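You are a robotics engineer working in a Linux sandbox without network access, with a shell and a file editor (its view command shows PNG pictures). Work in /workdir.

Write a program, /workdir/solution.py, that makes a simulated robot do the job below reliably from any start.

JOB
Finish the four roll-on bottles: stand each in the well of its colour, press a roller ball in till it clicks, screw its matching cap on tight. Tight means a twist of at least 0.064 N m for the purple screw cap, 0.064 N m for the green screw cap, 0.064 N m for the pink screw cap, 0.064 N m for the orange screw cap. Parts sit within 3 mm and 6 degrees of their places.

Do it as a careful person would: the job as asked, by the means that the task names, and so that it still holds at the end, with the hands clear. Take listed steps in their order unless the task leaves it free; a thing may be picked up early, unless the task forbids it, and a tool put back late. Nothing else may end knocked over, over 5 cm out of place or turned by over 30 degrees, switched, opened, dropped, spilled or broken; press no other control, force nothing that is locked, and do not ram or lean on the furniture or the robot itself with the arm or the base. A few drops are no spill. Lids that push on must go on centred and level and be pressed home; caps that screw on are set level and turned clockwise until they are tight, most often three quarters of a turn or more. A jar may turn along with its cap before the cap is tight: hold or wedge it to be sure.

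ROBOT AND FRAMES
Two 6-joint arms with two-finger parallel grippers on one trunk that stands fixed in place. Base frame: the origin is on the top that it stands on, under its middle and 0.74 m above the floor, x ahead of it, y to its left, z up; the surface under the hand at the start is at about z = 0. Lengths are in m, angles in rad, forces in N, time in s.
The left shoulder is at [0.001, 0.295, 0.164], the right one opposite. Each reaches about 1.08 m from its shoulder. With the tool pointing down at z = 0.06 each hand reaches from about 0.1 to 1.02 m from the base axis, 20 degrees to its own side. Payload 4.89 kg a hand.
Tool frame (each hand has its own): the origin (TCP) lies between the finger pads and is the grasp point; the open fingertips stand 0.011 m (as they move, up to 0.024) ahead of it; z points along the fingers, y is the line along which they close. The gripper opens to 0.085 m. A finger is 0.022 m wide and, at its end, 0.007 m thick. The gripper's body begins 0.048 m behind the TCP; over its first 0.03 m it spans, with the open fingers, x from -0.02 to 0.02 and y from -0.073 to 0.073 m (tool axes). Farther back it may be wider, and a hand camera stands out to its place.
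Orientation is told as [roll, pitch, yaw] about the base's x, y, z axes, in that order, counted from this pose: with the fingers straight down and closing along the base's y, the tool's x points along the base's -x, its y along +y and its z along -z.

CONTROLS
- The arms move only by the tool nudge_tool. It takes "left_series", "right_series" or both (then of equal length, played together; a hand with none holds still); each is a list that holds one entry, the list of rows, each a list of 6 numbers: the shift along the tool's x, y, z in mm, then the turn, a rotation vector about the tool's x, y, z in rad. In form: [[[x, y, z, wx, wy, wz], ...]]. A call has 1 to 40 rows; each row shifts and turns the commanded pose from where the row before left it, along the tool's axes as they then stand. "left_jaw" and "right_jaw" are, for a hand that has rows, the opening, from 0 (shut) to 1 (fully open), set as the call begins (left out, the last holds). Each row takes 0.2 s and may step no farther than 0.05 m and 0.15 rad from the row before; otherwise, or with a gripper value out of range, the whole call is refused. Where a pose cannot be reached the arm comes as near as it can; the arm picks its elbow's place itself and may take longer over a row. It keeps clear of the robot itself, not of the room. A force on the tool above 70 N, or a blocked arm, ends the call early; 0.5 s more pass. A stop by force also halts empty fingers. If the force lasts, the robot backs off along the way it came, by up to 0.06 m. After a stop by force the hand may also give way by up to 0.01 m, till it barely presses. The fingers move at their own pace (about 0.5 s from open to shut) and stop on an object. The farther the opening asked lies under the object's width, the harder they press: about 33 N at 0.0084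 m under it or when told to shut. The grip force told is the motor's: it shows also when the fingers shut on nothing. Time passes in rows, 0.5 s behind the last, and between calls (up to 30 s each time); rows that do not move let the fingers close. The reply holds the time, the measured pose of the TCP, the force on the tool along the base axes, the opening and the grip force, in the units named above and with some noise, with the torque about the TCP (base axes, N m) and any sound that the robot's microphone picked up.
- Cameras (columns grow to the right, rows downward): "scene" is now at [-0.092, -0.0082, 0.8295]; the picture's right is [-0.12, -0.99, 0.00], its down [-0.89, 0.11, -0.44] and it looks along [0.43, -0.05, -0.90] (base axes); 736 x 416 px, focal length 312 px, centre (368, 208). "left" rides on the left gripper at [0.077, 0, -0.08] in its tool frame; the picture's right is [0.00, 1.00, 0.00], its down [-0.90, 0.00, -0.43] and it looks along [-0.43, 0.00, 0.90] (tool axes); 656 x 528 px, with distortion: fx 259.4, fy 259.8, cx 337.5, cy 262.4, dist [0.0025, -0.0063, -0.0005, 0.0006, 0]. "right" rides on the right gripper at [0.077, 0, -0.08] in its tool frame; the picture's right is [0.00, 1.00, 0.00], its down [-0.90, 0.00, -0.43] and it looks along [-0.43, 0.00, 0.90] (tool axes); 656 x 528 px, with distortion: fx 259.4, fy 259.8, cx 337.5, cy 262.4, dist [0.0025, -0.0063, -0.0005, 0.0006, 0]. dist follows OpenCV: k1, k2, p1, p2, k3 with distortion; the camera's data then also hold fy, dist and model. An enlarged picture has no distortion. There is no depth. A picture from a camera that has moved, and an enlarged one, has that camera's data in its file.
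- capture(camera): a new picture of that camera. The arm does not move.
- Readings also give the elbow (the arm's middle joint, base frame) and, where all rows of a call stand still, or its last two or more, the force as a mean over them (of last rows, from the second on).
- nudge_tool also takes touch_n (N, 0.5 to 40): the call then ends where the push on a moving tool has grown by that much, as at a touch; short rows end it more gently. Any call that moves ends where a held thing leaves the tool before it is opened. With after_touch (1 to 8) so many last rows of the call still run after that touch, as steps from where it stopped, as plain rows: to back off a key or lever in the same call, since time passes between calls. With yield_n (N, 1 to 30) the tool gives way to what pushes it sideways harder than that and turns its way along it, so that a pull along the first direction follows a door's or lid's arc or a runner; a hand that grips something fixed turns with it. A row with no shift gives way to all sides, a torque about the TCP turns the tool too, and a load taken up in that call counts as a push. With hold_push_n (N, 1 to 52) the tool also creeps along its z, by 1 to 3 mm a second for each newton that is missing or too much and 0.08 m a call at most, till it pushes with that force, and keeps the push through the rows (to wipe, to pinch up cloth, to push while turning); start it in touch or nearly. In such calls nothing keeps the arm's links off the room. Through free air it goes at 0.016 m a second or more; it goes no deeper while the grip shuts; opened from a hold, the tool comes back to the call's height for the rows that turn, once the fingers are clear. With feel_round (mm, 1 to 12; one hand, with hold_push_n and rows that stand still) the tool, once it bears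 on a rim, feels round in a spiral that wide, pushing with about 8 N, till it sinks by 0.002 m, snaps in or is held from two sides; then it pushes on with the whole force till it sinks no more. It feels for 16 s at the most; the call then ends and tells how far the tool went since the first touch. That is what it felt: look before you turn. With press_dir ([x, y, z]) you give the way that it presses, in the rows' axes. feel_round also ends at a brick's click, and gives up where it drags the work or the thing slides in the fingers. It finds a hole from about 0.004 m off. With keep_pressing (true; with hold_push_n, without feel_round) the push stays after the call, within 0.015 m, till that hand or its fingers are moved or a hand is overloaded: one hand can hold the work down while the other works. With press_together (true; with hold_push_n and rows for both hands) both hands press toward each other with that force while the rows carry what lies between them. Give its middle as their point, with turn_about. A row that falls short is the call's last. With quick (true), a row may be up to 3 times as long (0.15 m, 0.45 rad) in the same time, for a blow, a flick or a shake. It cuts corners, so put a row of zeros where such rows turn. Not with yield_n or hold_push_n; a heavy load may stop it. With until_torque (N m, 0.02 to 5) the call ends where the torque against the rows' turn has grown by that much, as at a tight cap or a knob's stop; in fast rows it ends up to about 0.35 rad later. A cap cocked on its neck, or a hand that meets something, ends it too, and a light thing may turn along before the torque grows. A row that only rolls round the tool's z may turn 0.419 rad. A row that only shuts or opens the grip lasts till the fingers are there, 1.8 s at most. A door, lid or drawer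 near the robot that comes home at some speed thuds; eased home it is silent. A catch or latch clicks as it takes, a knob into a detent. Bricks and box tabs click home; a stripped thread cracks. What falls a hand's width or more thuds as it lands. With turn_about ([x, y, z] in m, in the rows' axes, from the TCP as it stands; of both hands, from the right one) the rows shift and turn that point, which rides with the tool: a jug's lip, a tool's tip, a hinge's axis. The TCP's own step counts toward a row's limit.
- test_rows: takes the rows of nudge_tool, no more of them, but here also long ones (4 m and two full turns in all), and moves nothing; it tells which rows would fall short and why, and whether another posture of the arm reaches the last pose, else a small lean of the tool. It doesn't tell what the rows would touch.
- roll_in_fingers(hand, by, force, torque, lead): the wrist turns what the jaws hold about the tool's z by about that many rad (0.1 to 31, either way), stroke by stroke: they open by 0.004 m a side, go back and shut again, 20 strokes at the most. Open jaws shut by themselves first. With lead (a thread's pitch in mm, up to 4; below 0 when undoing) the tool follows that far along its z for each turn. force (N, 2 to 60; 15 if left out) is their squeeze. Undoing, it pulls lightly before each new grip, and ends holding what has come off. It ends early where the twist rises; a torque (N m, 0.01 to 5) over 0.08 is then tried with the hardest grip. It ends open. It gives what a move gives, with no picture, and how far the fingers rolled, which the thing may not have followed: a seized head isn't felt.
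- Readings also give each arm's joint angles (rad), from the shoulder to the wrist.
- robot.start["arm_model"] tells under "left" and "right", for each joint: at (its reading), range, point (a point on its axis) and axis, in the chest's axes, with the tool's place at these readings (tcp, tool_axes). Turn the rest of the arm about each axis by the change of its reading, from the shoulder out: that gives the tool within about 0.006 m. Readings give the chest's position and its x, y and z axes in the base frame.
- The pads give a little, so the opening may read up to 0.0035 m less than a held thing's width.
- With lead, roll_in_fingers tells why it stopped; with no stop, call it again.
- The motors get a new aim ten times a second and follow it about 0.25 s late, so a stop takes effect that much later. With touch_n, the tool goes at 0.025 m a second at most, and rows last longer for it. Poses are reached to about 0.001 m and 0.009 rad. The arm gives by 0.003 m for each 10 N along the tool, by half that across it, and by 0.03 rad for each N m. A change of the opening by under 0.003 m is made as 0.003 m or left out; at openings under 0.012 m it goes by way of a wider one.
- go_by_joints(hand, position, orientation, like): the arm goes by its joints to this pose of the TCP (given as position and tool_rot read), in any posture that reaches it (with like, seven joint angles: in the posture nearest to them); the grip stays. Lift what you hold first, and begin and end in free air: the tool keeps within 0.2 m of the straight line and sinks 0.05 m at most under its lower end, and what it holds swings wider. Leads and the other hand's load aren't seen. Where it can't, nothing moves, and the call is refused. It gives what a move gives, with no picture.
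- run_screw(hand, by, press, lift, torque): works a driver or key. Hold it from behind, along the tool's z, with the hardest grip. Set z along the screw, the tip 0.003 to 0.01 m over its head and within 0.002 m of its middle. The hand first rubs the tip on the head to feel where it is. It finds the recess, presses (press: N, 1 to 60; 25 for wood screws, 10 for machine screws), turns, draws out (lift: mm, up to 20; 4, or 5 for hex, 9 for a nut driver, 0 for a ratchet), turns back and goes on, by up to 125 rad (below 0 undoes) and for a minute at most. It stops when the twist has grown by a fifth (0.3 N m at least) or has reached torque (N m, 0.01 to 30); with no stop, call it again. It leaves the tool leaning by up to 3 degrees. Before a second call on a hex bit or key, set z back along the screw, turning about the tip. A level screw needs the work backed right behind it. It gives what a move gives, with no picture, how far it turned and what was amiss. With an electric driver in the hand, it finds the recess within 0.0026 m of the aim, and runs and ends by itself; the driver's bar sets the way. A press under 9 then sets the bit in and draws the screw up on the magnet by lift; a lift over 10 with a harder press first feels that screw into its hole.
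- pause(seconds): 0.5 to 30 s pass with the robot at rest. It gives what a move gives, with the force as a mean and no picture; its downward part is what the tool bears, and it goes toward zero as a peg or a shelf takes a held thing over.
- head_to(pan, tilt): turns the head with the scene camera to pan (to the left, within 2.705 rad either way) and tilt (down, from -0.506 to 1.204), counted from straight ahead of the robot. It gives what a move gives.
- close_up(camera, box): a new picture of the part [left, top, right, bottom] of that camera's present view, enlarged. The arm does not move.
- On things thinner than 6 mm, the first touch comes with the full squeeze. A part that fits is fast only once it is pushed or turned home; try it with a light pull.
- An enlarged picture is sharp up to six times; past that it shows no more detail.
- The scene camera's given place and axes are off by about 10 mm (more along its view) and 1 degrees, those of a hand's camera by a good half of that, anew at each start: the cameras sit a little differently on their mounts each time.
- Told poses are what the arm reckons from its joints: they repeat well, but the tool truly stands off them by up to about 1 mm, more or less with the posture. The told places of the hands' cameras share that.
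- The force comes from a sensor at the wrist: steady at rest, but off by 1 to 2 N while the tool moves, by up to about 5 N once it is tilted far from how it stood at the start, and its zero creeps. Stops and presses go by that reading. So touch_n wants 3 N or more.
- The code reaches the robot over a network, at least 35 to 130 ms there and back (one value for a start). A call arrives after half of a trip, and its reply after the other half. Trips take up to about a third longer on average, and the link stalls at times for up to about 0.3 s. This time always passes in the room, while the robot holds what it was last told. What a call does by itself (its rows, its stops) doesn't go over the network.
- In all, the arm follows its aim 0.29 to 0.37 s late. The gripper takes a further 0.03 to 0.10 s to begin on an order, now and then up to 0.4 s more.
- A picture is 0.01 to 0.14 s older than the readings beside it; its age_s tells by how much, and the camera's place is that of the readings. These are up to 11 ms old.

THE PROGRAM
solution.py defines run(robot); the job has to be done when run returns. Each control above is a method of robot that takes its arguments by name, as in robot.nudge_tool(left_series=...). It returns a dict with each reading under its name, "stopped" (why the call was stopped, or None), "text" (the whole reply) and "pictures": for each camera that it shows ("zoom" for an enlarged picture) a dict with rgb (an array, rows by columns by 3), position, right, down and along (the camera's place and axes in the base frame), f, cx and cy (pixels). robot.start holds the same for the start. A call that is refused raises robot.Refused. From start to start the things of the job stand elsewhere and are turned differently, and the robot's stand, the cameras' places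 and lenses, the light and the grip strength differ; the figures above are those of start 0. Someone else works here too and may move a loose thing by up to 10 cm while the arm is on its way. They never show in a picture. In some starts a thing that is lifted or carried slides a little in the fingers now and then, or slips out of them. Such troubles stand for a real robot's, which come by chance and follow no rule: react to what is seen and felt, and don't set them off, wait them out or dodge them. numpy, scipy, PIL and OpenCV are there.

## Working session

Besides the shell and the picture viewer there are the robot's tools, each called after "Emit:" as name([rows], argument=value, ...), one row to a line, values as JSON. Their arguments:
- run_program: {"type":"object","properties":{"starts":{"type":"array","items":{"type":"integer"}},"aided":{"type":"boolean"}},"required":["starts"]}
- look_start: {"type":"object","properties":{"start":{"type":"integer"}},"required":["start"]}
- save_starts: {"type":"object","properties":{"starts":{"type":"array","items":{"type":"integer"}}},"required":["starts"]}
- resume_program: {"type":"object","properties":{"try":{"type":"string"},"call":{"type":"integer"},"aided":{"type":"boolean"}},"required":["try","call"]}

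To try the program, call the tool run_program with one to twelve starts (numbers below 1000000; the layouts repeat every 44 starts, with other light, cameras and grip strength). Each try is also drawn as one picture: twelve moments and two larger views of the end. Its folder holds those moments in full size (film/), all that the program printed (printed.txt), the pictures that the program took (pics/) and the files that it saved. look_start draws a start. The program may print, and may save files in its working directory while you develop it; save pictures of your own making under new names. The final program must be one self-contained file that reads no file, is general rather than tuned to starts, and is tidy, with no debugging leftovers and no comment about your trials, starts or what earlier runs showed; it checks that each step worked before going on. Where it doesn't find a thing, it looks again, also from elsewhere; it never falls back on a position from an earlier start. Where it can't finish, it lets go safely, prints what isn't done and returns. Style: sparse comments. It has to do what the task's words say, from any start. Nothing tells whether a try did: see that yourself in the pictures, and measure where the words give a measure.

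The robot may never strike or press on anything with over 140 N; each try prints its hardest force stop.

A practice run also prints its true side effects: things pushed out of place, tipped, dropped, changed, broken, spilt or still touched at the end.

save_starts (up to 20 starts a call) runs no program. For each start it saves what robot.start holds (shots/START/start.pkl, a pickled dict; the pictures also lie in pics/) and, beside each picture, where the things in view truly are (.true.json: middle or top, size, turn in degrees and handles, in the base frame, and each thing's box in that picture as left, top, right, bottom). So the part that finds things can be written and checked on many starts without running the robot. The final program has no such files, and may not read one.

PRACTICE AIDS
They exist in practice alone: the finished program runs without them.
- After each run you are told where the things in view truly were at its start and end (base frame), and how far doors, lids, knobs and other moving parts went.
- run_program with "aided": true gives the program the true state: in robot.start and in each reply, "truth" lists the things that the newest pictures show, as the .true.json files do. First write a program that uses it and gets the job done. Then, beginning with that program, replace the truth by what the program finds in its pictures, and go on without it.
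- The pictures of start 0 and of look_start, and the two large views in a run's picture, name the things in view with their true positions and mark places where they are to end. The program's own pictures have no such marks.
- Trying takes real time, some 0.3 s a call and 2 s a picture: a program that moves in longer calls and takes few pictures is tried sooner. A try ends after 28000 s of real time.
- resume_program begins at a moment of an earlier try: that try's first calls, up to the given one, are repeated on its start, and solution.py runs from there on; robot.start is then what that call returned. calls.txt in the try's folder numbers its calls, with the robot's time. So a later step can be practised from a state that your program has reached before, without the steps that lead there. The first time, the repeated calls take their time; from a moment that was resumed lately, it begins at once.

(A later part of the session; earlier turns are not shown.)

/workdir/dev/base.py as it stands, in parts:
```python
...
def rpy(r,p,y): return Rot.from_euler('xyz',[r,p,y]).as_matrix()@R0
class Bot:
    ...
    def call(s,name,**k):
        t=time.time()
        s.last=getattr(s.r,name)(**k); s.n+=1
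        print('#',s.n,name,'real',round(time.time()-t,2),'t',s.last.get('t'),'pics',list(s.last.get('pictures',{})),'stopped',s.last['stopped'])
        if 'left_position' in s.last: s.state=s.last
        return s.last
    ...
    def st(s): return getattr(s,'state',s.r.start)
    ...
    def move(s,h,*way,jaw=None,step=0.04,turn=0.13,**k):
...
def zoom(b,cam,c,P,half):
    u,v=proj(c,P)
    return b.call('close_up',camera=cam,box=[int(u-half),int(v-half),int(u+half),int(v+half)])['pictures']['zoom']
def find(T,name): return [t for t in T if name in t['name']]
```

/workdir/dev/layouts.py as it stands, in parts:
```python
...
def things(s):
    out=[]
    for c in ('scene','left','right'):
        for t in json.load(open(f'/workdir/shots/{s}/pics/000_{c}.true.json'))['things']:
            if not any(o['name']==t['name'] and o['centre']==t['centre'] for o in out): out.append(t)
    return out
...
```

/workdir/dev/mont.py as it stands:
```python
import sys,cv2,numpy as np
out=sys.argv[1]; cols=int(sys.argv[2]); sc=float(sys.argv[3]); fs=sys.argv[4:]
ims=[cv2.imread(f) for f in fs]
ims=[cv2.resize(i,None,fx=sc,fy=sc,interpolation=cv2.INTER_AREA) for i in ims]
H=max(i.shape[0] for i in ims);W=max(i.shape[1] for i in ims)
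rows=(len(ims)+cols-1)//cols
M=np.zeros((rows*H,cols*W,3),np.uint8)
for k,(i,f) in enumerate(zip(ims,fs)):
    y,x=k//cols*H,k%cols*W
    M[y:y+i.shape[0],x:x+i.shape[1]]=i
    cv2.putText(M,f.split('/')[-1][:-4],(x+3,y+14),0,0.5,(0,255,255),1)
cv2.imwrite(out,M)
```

View /workdir/dev/m.png

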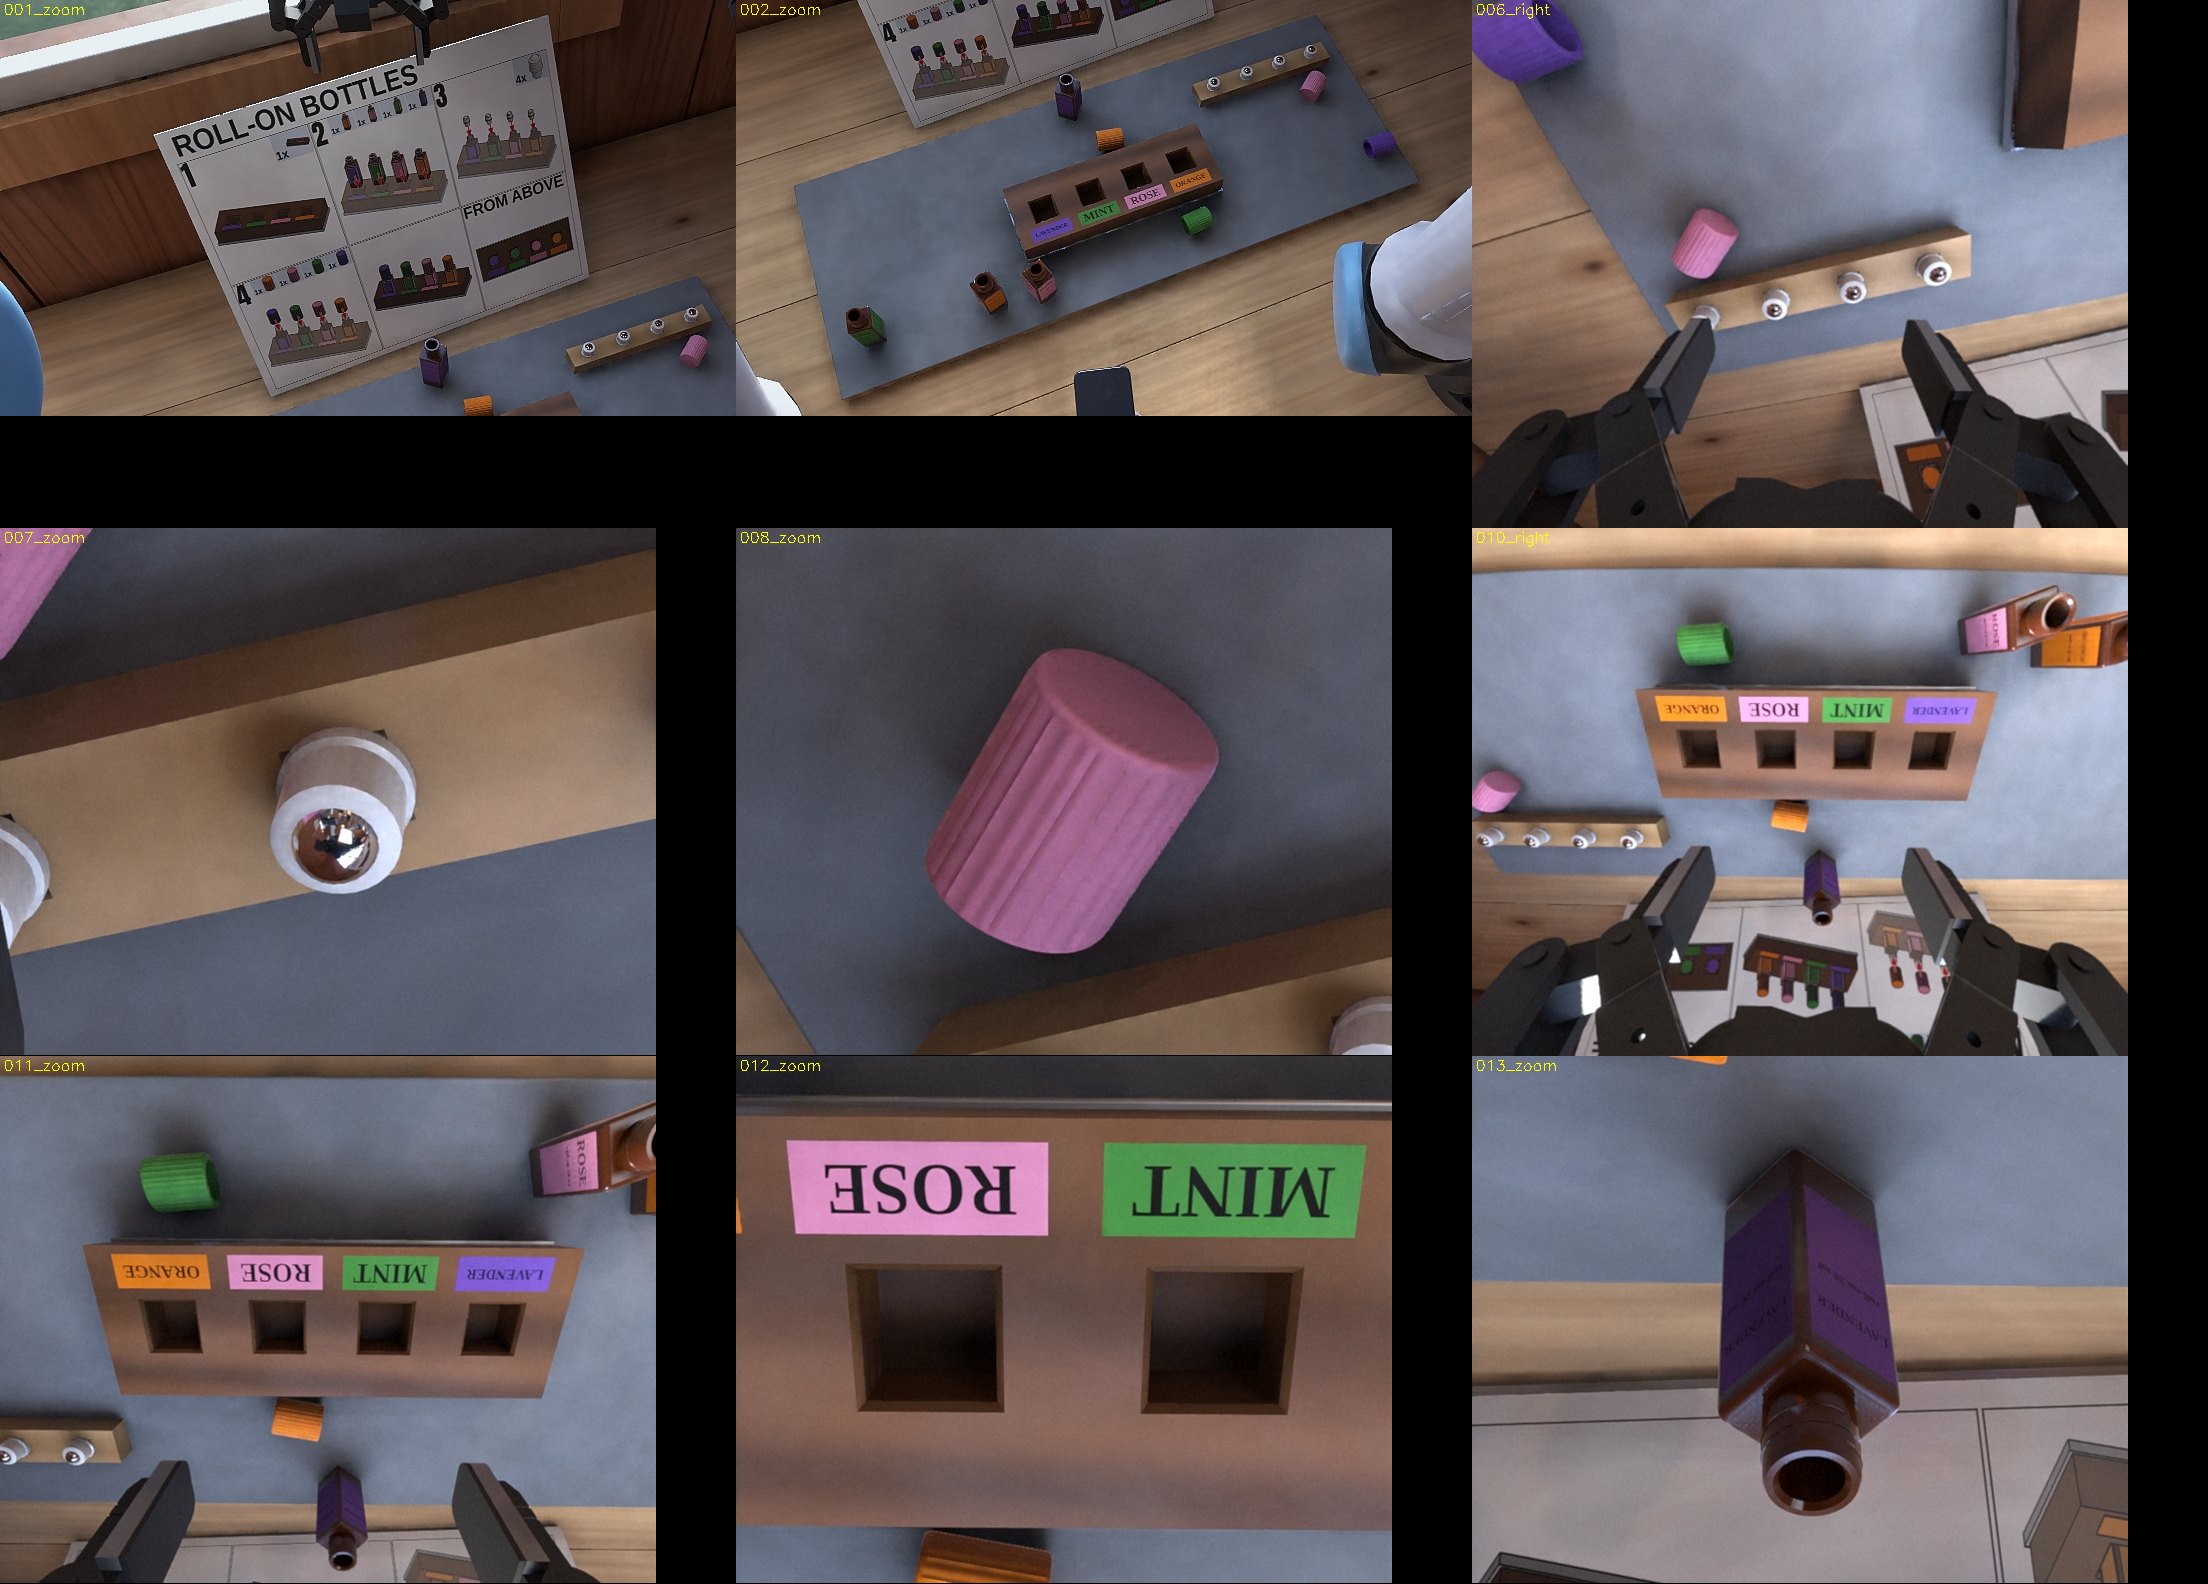

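```bash
cd /workdir; python3 dev/mont.py dev/m.png 3 1 $(ls runs/005_start0/pics/*.png | sed -n 13,17p)
```

```text
(no output)
```

View /workdir/dev/m.png

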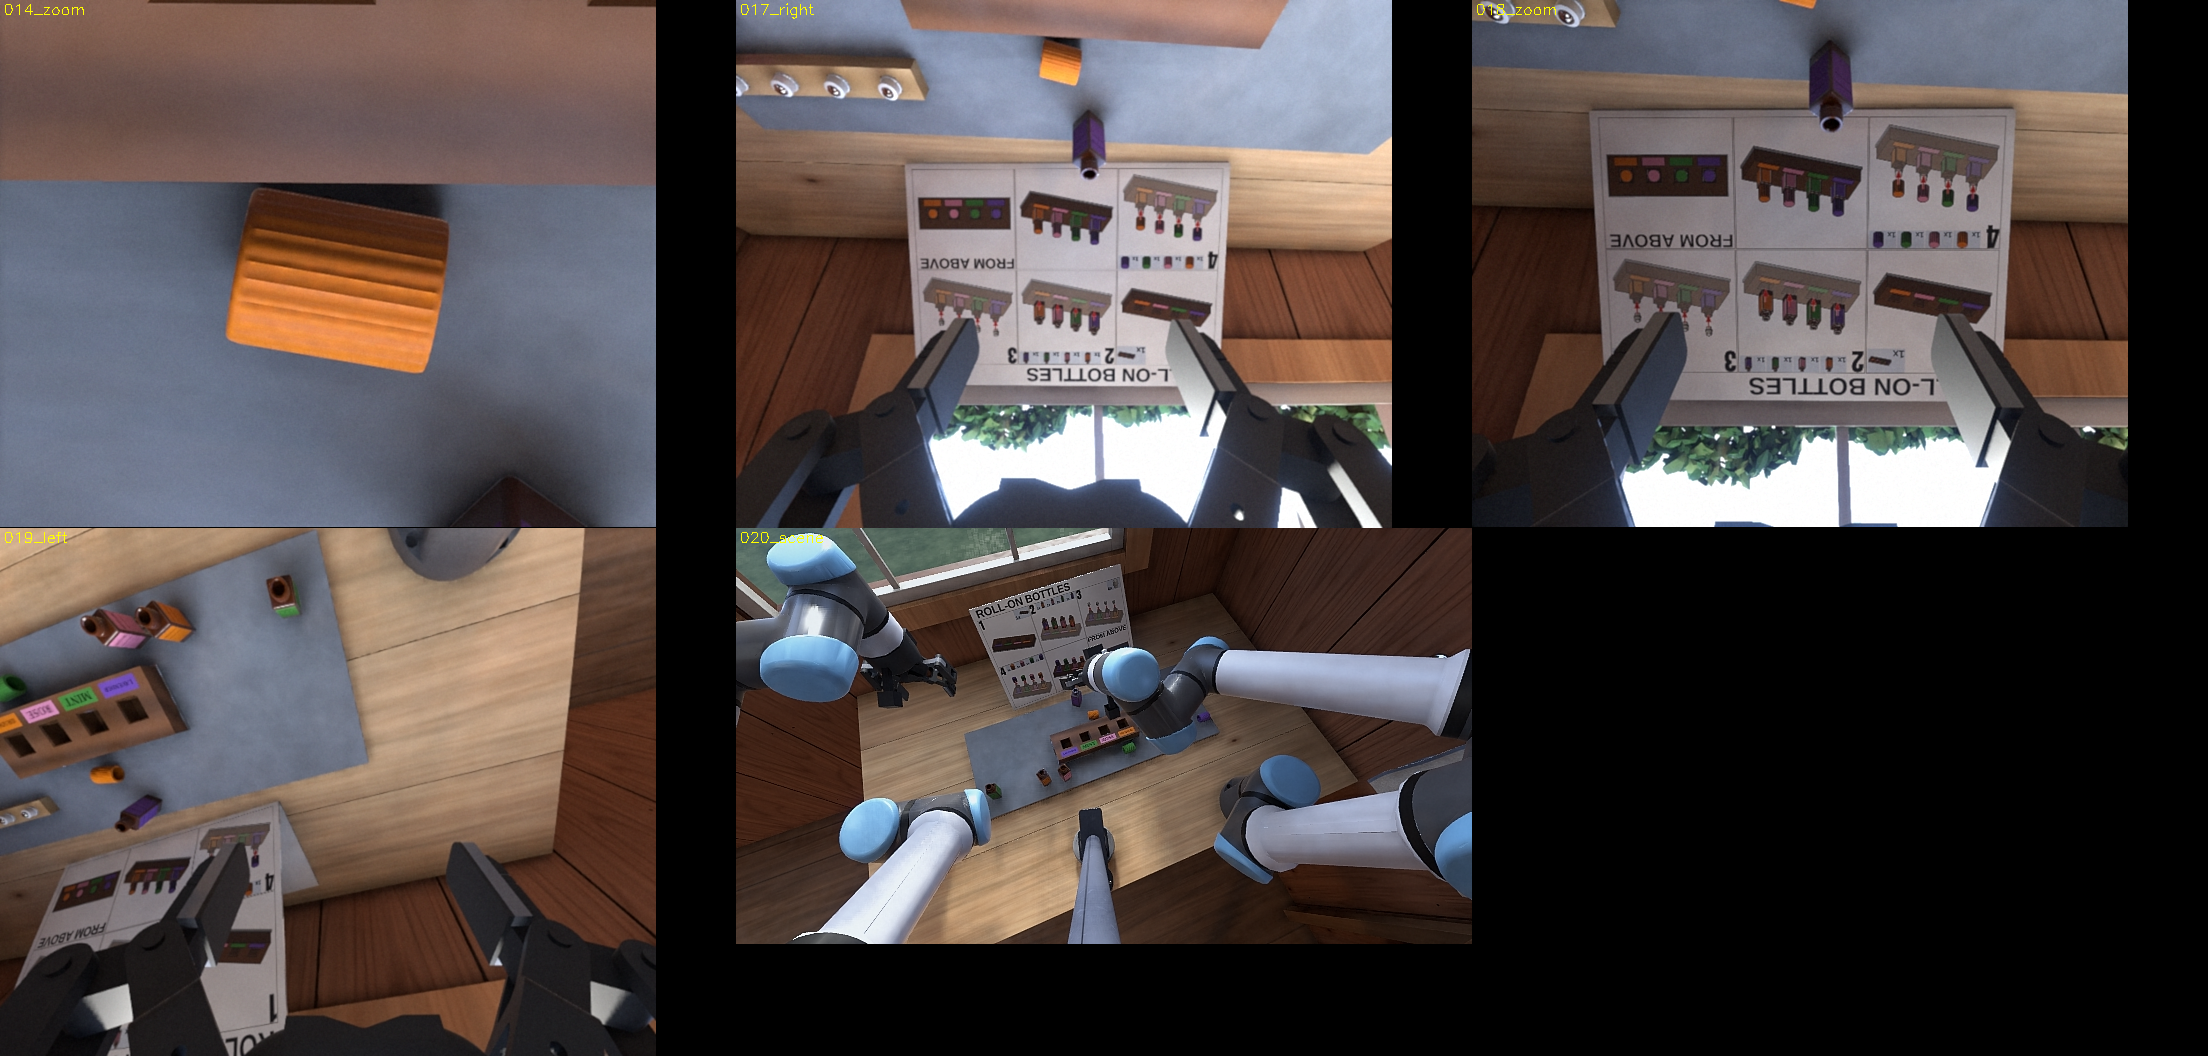

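View /workdir/runs/005_start0/film.png

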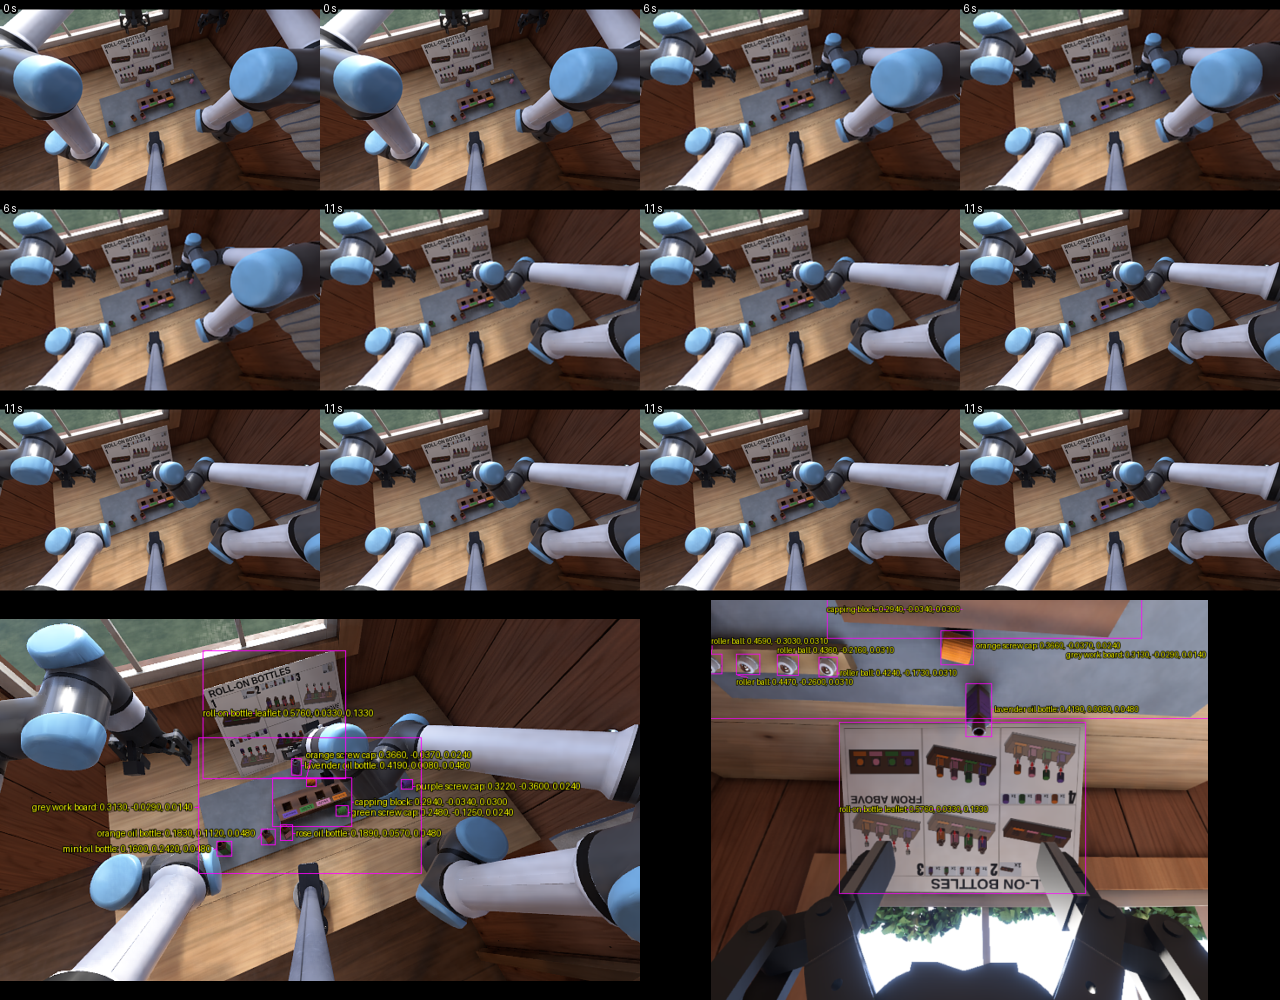

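Emit:
save_starts(starts=[44,45,46,88,89])

```text
shots/44: start.pkl, pics/000_scene.true.json, pics/000_right.true.json, pics/000_left.true.json
shots/45: start.pkl, pics/000_scene.true.json, pics/000_right.true.json, pics/000_left.true.json
shots/46: start.pkl, pics/000_scene.true.json, pics/000_right.true.json, pics/000_left.true.json
shots/88: start.pkl, pics/000_scene.true.json, pics/000_right.true.json, pics/000_left.true.json
shots/89: start.pkl, pics/000_scene.true.json, pics/000_right.true.json, pics/000_left.true.json
```

```bash
cd /workdir; cat > dev/lay2.py <<'E'
import sys; sys.path.insert(0,'dev')
from layouts import *
for s in (0,44,88,1,45,89):
    T=things(s); d=pickle.load(open(f'/workdir/shots/{s}/start.pkl','rb'))
    print(s,[(t['name'][:3],t['centre'],t['yaw']) for t in T if 'ball' not in t['name']][:6],d['left_position'])
im=np.full((800,1200,3),255,np.uint8); im2=im.copy()
for s in range(44):
    T=things(s)
    balls=sorted([t for t in T if 'ball' in t['name']],key=lambda t:-t['centre'][1])
    a=np.radians(balls[0]['yaw']); u=np.array([np.cos(a),np.sin(a)]); v=np.array([-u[1],u[0]])
    blk=[t for t in T if 'block' in t['name']]
    b0=np.array(balls[0]['centre'][:2])
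    o=np.array(blk[0]['centre'][:2]) if blk else b0-u*0.168-v*0.09
    L=lambda p:np.array([(np.array(p[:2])-o)@u,(np.array(p[:2])-o)@v])
    lf=[t for t in T if 'leaflet' in t['name']][0]
    print(s,'o',o.round(3),balls[0]['yaw'],'ball',L(b0).round(3),'leaf',L(lf['centre']).round(3),lf['yaw']-balls[0]['yaw'])
    for t in T:
        n=t['name']
        if 'bottle' in n and 'leaf' not in n: c=(255,0,0)
        elif 'screw' in n: c=(0,0,255)
        else: c=(0,160,0)
        x,y=t['centre'][:2]; cv2.circle(im,(int(600-y*1000),int(720-x*1000)),4,c,-1)
        x,y=L(t['centre']); cv2.circle(im2,(int(600+x*1000),int(450-y*1000)),4,c,-1)
for y in(-.42,0,.42): cv2.circle(im,(int(600-y*1000),int(720-(60 if y else 0))),75 if y else 40,(0,0,0),1)
cv2.rectangle(im2,(250,450-155),(950,450+115),(0,0,0),1);cv2.rectangle(im2,(600-122,450-42),(600+122,450+42),(0,0,0),1)
cv2.imwrite('dev/m.png',np.hstack([im,im2]))
E
python3 dev/lay2.py
```

```text
0 [('lav', [0.419, 0.008, 0.048], 155.0), ('min', [0.16, 0.242, 0.048], -170.0), ('ros', [0.189, 0.057, 0.048], -145.0), ('ora', [0.183, 0.112, 0.048], 33.0), ('pur', [0.322, -0.36, 0.024], -87.0), ('gre', [0.248, -0.125, 0.024], 116.0)] [0.5599, 0.0341, 0.3387]
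44 [('lav', [0.419, 0.008, 0.048], 155.0), ('min', [0.16, 0.242, 0.048], -170.0), ('ros', [0.189, 0.057, 0.048], -145.0), ('ora', [0.183, 0.112, 0.048], 33.0), ('pur', [0.322, -0.36, 0.024], -87.0), ('gre', [0.248, -0.125, 0.024], 116.0)] [0.5506, 0.1066, 0.3195]
88 [('lav', [0.419, 0.008, 0.048], 155.0), ('min', [0.16, 0.242, 0.048], -170.0), ('ros', [0.189, 0.057, 0.048], -145.0), ('ora', [0.183, 0.112, 0.048], 33.0), ('pur', [0.322, -0.36, 0.024], -87.0), ('gre', [0.248, -0.125, 0.024], 116.0)] [0.55, 0.1115, 0.2749]
1 [('lav', [0.228, 0.389, 0.013], 161.0), ('min', [0.377, -0.019, 0.048], 79.0), ('ros', [0.382, 0.389, 0.013], 180.0), ('ora', [0.125, 0.192, 0.013], 33.0), ('pur', [0.176, -0.218, 0.024], 48.0), ('gre', [0.367, -0.426, 0.012], 78.0)] [0.4857, 0.2805, 0.2955]
45 [('lav', [0.228, 0.389, 0.013], 161.0), ('min', [0.377, -0.019, 0.048], 79.0), ('ros', [0.382, 0.389, 0.013], 180.0), ('ora', [0.125, 0.192, 0.013], 33.0), ('pur', [0.176, -0.218, 0.024], 48.0), ('gre', [0.367, -0.426, 0.012], 78.0)] [0.4773, 0.2952, 0.3618]
89 [('lav', [0.228, 0.389, 0.013], 161.0), ('min', [0.377, -0.019, 0.048], 79.0), ('ros', [0.382, 0.389, 0.013], 180.0), ('ora', [0.125, 0.192, 0.013], 33.0), ('pur', [0.176, -0.218, 0.024], 48.0), ('gre', [0.367, -0.426, 0.012], 78.0)] [0.5063, 0.2426, 0.3234]
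0 o [ 0.294 -0.034] -75.0 ball [0.168 0.09 ] leaf [0.008 0.29 ] 3.0
1 o [ 0.291 -0.014] -94.0 ball [0.168 0.09 ] leaf [0.031 0.288] 4.0
2 o [0.197 0.07 ] -102.0 ball [0.168 0.089] leaf [0.054 0.283] 2.0
3 o [ 0.295 -0.1  ] -97.0 ball [0.168 0.09 ] leaf [0.028 0.291] -1.0
4 o [0.259 0.029] -97.0 ball [0.168 0.09 ] leaf [0.02  0.296] 2.0
5 o [ 0.258 -0.022] -79.0 ball [0.168 0.09 ] leaf [-0.035  0.285] 1.0
6 o [ 0.29  -0.051] -99.0 ball [0.167 0.091] leaf [-0.103  0.297] 2.0
7 o [ 0.324 -0.003] -89.0 ball [0.168 0.09 ] leaf [-0.036  0.273] 0.0
8 o [ 0.221 -0.013] -76.0 ball [0.168 0.09 ] leaf [0.081 0.288] -1.0
9 o [0.337 0.02 ] -94.0 ball [0.168 0.089] leaf [-0.091  0.281] -4.0
10 o [ 0.293 -0.067] -80.0 ball [0.168 0.089] leaf [-0.056  0.28 ] 0.0
11 o [0.306 0.068] -94.0 ball [0.167 0.089] leaf [-0.025  0.294] -2.0
12 o [0.257 0.027] -100.0 ball [0.168 0.09 ] leaf [0.033 0.293] 3.0
13 o [ 0.303 -0.06 ] -99.0 ball [0.168 0.09 ] leaf [0.072 0.282] 2.0
14 o [ 0.26  -0.011] -92.0 ball [0.168 0.09 ] leaf [-0.071  0.29 ] -2.0
15 o [ 0.306 -0.007] -77.0 ball [0.168 0.089] leaf [-0.034  0.279] -1.0
16 o [ 0.287 -0.026] -91.0 ball [0.168 0.089] leaf [0.021 0.274] 1.0
17 o [0.253 0.005] -80.0 ball [0.168 0.09 ] leaf [-0.004  0.283] 1.0
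18 o [ 0.307 -0.067] -87.0 ball [0.167 0.09 ] leaf [-0.014  0.285] 1.0
19 o [ 0.332 -0.035] -88.0 ball [0.167 0.091] leaf [-0.034  0.282] -1.0
20 o [ 0.318 -0.026] -81.0 ball [0.167 0.09 ] leaf [-0.118  0.28 ] -1.0
21 o [0.251 0.016] -83.0 ball [0.168 0.09 ] leaf [0.001 0.276] 0.0
22 o [0.306 0.119] -81.0 ball [0.168 0.09 ] leaf [-0.02   0.287] -2.0
23 o [0.299 0.023] -82.0 ball [0.168 0.089] leaf [0.075 0.285] 3.0
24 o [ 0.281 -0.101] -77.0 ball [0.167 0.09 ] leaf [0.005 0.277] -2.0
25 o [ 0.285 -0.031] -80.0 ball [0.167 0.09 ] leaf [-0.022  0.295] 1.0
26 o [0.303 0.029] -80.0 ball [0.168 0.09 ] leaf [-0.008  0.297] -1.0
27 o [0.248 0.042] -98.0 ball [0.167 0.091] leaf [0.003 0.293] 0.0
28 o [0.281 0.031] -80.0 ball [0.168 0.089] leaf [0.065 0.285] -3.0
29 o [ 0.304 -0.019] -78.0 ball [0.167 0.09 ] leaf [0.095 0.287] -1.0
30 o [ 0.246 -0.017] -88.0 ball [0.167 0.09 ] leaf [-0.065  0.276] 2.0
31 o [0.332 0.053] -96.0 ball [0.167 0.091] leaf [-0.023  0.273] 1.0
32 o [0.311 0.064] -82.0 ball [0.168 0.088] leaf [0.014 0.286] 1.0
33 o [0.202 0.049] -102.0 ball [0.167 0.09 ] leaf [0.007 0.284] -2.0
34 o [0.296 0.113] -82.0 ball [0.167 0.091] leaf [0.017 0.286] 0.0
35 o [ 0.279 -0.022] -76.0 ball [0.167 0.09 ] leaf [0.017 0.288] -2.0
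36 o [ 0.322 -0.011] -82.0 ball [0.167 0.091] leaf [-0.039  0.302] 0.0
37 o [0.221 0.063] -103.0 ball [0.168 0.089] leaf [-0.006  0.289] 0.0
38 o [0.245 0.002] -97.0 ball [0.168 0.089] leaf [-0.027  0.283] 3.0
39 o [0.328 0.033] -94.0 ball [0.168 0.09 ] leaf [-0.033  0.271] -1.0
40 o [ 0.317 -0.013] -85.0 ball [0.168 0.091] leaf [-0.01   0.289] -2.0
41 o [ 0.267 -0.087] -81.0 ball [0.168 0.09 ] leaf [-0.072  0.287] 3.0
42 o [0.334 0.049] -89.0 ball [0.168 0.088] leaf [-0.061  0.277] 2.0
43 o [ 0.309 -0.046] -90.0 ball [0.168 0.09 ] leaf [0.025 0.27 ] 0.0
```

View /workdir/dev/m.png

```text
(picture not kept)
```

```bash
cd /workdir; cat > dev/e2.py <<'E'
def run(robot):
    b=Bot(robot); T=robot.start['truth']
    blk=find(T,'block')[0]; a=np.radians(blk['yaw']+90); o=np.array(blk['centre']); o[2]=0.048
    log=[]
    def shot(h,P,half,tag):
        c=b.call('capture',camera=h)['pictures'][h]
        z=zoom(b,h,c,P,half)
        log.append(dict(h=h,tag=tag,full=c,zoom=z,state={k:v for k,v in b.st.items() if k not in('pictures',)}))
    def view(h,yaw,pitch,d,roll=0):
        R=rpy(0,0,a+yaw)@Rot.from_rotvec([roll,pitch,0]).as_matrix()
        cam=np.array([0.077,0,-0.08]); al=np.array([-0.43,0,0.9]); ray=np.array([-0.2,0,1.0]); ray/=np.linalg.norm(ray)
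        p=o-R@(cam+ray*d)
        print('view',p)
        b.move(h,(p,R)); b.call('pause',seconds=0.5)
        shot(h,o,int(min(260*0.125/d,180)),'cal')
    b.move('left',([0.45,0.25,0.34],rpy(0,0,0)),([0.35,0.35,0.3],rpy(0,0,0)))
    b.move('right',([0.45,-0.30,0.33],rpy(0,0,0)),([0.35,-0.1,0.25],rpy(0,0,0)))
    for h in('right','left'):
        for v in [(0,0,0.2),(0,0,0.3),(0.8,0,0.22),(1.57,0,0.22),(2.3,0,0.22),(0.8,0.4,0.25),(0,0.4,0.25),(0,-0.4,0.25),(-0.8,0,0.22),(-1.57,0,0.22),(-2.3,0,0.22),(-0.8,0,0.25,0.3),(0,0,0.25,-0.3),(0,0,0.2)]:
            view(h,*v)
        b.move(h,([0.3,0,0.3],rpy(0,0,0)),([0.35,0.35 if h=='left' else -0.35,0.3],rpy(0,0,0)))
    pickle.dump(log,open('cal0.pkl','wb'))
E
cat dev/base.py dev/e2.py > solution.py
```

```text
(no output)
```

Emit:
run_program(starts=[0], aided=true)

```text
start 0: the program ran to its end; ended at 107 s after 116 calls; force stops 0; side effects: none; picture: runs/007_start0/film.png
truly, at the start (base frame, m): lavender oil bottle middle [0.419, 0.008, 0.048], turned 155.0 degrees; mint oil bottle middle [0.16, 0.242, 0.048], turned -170.0 degrees; rose oil bottle middle [0.189, 0.057, 0.048], turned -145.0 degrees; orange oil bottle middle [0.183, 0.112, 0.048], turned 33.0 degrees; roller ball middle [0.424, -0.173, 0.031], turned -75.0 degrees; purple screw cap middle [0.322, -0.36, 0.024], turned -87.0 degrees; roller ball middle [0.436, -0.216, 0.031], turned -75.0 degrees; green screw cap middle [0.248, -0.125, 0.024], turned 116.0 degrees; roller ball middle [0.447, -0.26, 0.031], turned -75.0 degrees; pink screw cap middle [0.413, -0.298, 0.024], turned -82.0 degrees; roller ball middle [0.459, -0.303, 0.031], turned -75.0 degrees; orange screw cap middle [0.366, -0.037, 0.024],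 turned 137.0 degrees; roll-on bottle leaflet middle [0.576, 0.033, 0.133], turned -72.0 degrees; capping block middle [0.294, -0.034, 0.03], turned -75.0 degrees; grey work board middle [0.313, -0.029, 0.014], turned -75.0 degrees
truly, at the end (base frame, m): lavender oil bottle middle [0.419, 0.008, 0.048], turned 155.0 degrees; mint oil bottle middle [0.16, 0.242, 0.048], turned -170.0 degrees; rose oil bottle middle [0.189, 0.057, 0.048], turned -145.0 degrees; orange oil bottle middle [0.183, 0.112, 0.048], turned 33.0 degrees; roller ball middle [0.424, -0.173, 0.031], turned -75.0 degrees; purple screw cap middle [0.322, -0.36, 0.024], turned -87.0 degrees; roller ball middle [0.436, -0.216, 0.031], turned -75.0 degrees; green screw cap middle [0.248, -0.125, 0.024], turned 116.0 degrees; roller ball middle [0.447, -0.26, 0.031], turned -75.0 degrees; pink screw cap middle [0.413, -0.298, 0.024], turned -82.0 degrees; roller ball middle [0.459, -0.303, 0.031], turned -75.0 degrees; orange screw cap middle [0.366, -0.037, 0.024], turned 137.0 degrees; capping block middle [0.294, -0.034, 0.03], turned -75.0 degrees; grey work board middle [0.313, -0.029, 0.014], turned -75.0 degrees; roll-on bottle leaflet middle [0.576, 0.033, 0.133], turned -72.0 degrees
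2 t None pics ['left'] stopped None
# 91 close_up real 0.9 t None pics ['zoom'] stopped None
view [ 0.32306853 -0.05135351  0.18372775]
# 92 nudge_tool real 4.18 t 84.7 pics [] stopped None
   err mm [-0.4  0.1 -1.1] rot [0.0086 0.0007 0.0012] F [-0.4, 0.5, 0.3] T [-0.09, -0.06, 0.0] w 0.0852 0.1
# 93 pause real 1.92 t 85.8 pics [] stopped None
# 94 capture real 0.92 t None pics ['left'] stopped None
# 95 close_up real 0.88 t None pics ['zoom'] stopped None
view [ 0.30278821 -0.0666939   0.18372775]
# 96 nudge_tool real 3.7 t 88.0 pics [] stopped None
   err mm [0.1 0.2 0.3] rot [ 0.0025 -0.0014 -0.0008] F [0.0, 0.9, -0.5] T [-0.12, -0.01, -0.01] w 0.0852 0.0
# 97 pause real 1.59 t 89.1 pics [] stopped None
# 98 capture real 1.05 t None pics ['left'] stopped None
# 99 close_up real 0.97 t None pics ['zoom'] stopped None
view [ 0.27874618 -0.06422325  0.18372775]
# 100 nudge_tool real 1.88 t 91.2 pics [] stopped None
   err mm [ 0.3 -0.3  0.4] rot [-0.0036 -0.0004 -0.0038] F [0.1, 0.4, -0.1] T [-0.05, 0.01, 0.0] w 0.0852 0.1
# 101 pause real 1.18 t 92.3 pics [] stopped None
# 102 capture real 0.85 t None pics ['left'] stopped None
# 103 close_up real 0.82 t None pics ['zoom'] stopped None
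view [ 0.34303317 -0.00643322  0.20576921]
# 104 nudge_tool real 5.62 t 95.6 pics [] stopped None
   err mm [0.3 0.6 0.4] rot [0.0008 0.0053 0.0002] F [-0.9, 0.5, -0.3] T [-0.09, -0.13, 0.07] w 0.0852 0.1
# 105 pause real 2.08 t 96.7 pics [] stopped None
# 106 capture real 0.95 t None pics ['left'] stopped None
# 107 close_up real 0.75 t None pics ['zoom'] stopped None
view [ 0.33364921 -0.07390137  0.20576921]
# 108 nudge_tool real 3.48 t 99.2 pics [] stopped None
   err mm [ 0.1 -0.1 -0.3] rot [-0.0004 -0.0022  0.0022] F [-0.7, 0.0, 1.1] T [-0.08, -0.11, -0.03] w 0.0852 0.0
# 109 pause real 1.23 t 100.2 pics [] stopped None
# 110 capture real 0.92 t None pics ['left'] stopped None
# 111 close_up real 0.73 t None pics ['zoom'] stopped None
view [ 0.33048956 -0.02422265  0.16411614]
# 112 nudge_tool real 1.91 t 101.8 pics [] stopped None
   err mm [-0.5 -0.1 -0. ] rot [ 0.001  -0.0039  0.0022] F [-0.4, -0.5, 0.7] T [0.08, -0.06, 0.01] w 0.0852 0.1
# 113 pause real 1.95 t 103.0 pics [] stopped None
# 114 capture real 1.0 t None pics ['left'] stopped None
# 115 close_up real 0.78 t None pics ['zoom'] stopped None
# 116 nudge_tool real 5.06 t 106.5 pics [] stopped None
   err mm [ 0.9  0.6 -1.3] rot [-0.005  0.001 -0.002] F [-0.5, -0.2, 0.5] T [0.04, -0.08, 0.0] w 0.0852 0.1
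```

```bash
cd /workdir; ls runs/007_start0; grep err runs/007_start0/printed.txt | cut -c1-80; python3 dev/mont.py dev/m.png 7 0.45 $(ls runs/007_start0/pics/*zoom.png)
```

```text
cal0.pkl
calls.txt
film
film.png
pics
printed.txt
solution.py
   err mm [ 0.1 -0.4  0.7] rot [-0.004 -0.003 -0.002] F [-0.2, -0.1, -0.4] T [0.
   err mm [-0.7 -0.5  0.2] rot [-0.002 -0.002 -0.002] F [0.0, -0.2, -0.8] T [0.0
   err mm [-0.2  0.1 -0.3] rot [-0.0003  0.001   0.0032] F [-1.3, -0.2, -0.4] T 
   err mm [ 0.3 -0.4  0.1] rot [0.0019 0.0005 0.0032] F [-1.5, 0.1, -0.8] T [-0.
   err mm [-0.3  0.2 -0.8] rot [-0.0015 -0.0026 -0.0028] F [-0.6, 0.2, -0.3] T [
   err mm [-0.1  0.2  0.8] rot [0.0006 0.0053 0.0012] F [-1.0, -0.6, -0.8] T [0.
   err mm [-0.2 -0.7 -0.4] rot [ 0.0006 -0.0028  0.0092] F [-0.5, -0.3, -0.9] T 
   err mm [0.7 0.2 0.2] rot [-0.0009  0.0005 -0.0008] F [-2.9, 1.7, -1.7] T [-0.
   err mm [-0.  -0.5 -0.1] rot [-0.002   0.0005 -0.008 ] F [-2.5, 1.1, -1.5] T [
   err mm [-0.2 -0.7 -0.1] rot [ 0.0093 -0.0027 -0.0013] F [0.8, -0.9, -0.8] T [
   err mm [0.3 0.4 0.1] rot [-0.0053  0.0008  0.0022] F [-1.0, -0.4, -0.6] T [0.
   err mm [-0.1 -0.4 -0.2] rot [ 0.0025 -0.0014  0.0022] F [-0.5, 0.4, -0.5] T [
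   err mm [-0.5  0.3 -0.5] rot [ 0.0014  0.0027 -0.0038] F [-0.8, 0.1, -0.3] T [
   err mm [-0.3 -0.3  0.3] rot [-0.0024  0.0038 -0.0008] F [-2.6, 1.7, -1.0] T [
   err mm [ 0.4 -0.2  0.1] rot [ 0.0057 -0.0057 -0.0018] F [-0.7, -1.2, 0.0] T [
   err mm [ 0.   0.5 -0. ] rot [-0.0049  0.0028  0.0032] F [-0.7, 0.1, -0.4] T [
   err mm [-0.3 -0.1  2. ] rot [ 0.    -0.002  0.   ] F [-0.8, 0.0, -1.4] T [-0.
   err mm [ 0.1  0.  -1.1] rot [ 0.0043  0.0032 -0.0018] F [-0.7, 0.6, -0.3] T [
   err mm [-0.7  0.4 -0.3] rot [0.     0.     0.0072] F [0.1, -0.3, -0.4] T [0.0
   err mm [ 0.6 -0.2  0.3] rot [ 0.      0.     -0.0038] F [-0.5, 0.0, 0.3] T [0
   err mm [-0.5  0.1 -0.2] rot [ 0.0005 -0.0019  0.0022] F [0.1, 0.5, -0.4] T [-
   err mm [ 9.2  6.4 -0.3] rot [ 0.0015 -0.0014 -0.3208] F [0.0, -0.2, -0.1] T [
   err mm [ 0.4 -0.2 -0.2] rot [-0.0017  0.0031  0.0004] F [-1.0, 0.4, -0.1] T [
   err mm [-1.1  0.5  0.2] rot [-0.0041  0.001  -0.0022] F [-1.0, 1.1, 0.5] T [-
   err mm [ 0.4 -0.4  0.4] rot [-0.0042 -0.0022  0.0013] F [0.7, -0.3, 0.3] T [0
   err mm [-0.4  0.1 -1.1] rot [0.0086 0.0007 0.0012] F [-0.4, 0.5, 0.3] T [-0.0
   err mm [0.1 0.2 0.3] rot [ 0.0025 -0.0014 -0.0008] F [0.0, 0.9, -0.5] T [-0.1
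   err mm [ 0.3 -0.3  0.4] rot [-0.0036 -0.0004 -0.0038] F [0.1, 0.4, -0.1] T [-
   err mm [0.3 0.6 0.4] rot [0.0008 0.0053 0.0002] F [-0.9, 0.5, -0.3] T [-0.09,
   err mm [ 0.1 -0.1 -0.3] rot [-0.0004 -0.0022  0.0022] F [-0.7, 0.0, 1.1] T [-
   err mm [-0.5 -0.1 -0. ] rot [ 0.001  -0.0039  0.0022] F [-0.4, -0.5, 0.7] T [
   err mm [ 0.9  0.6 -1.3] rot [-0.005  0.001 -0.002] F [-0.5, -0.2, 0.5] T [0.0
```

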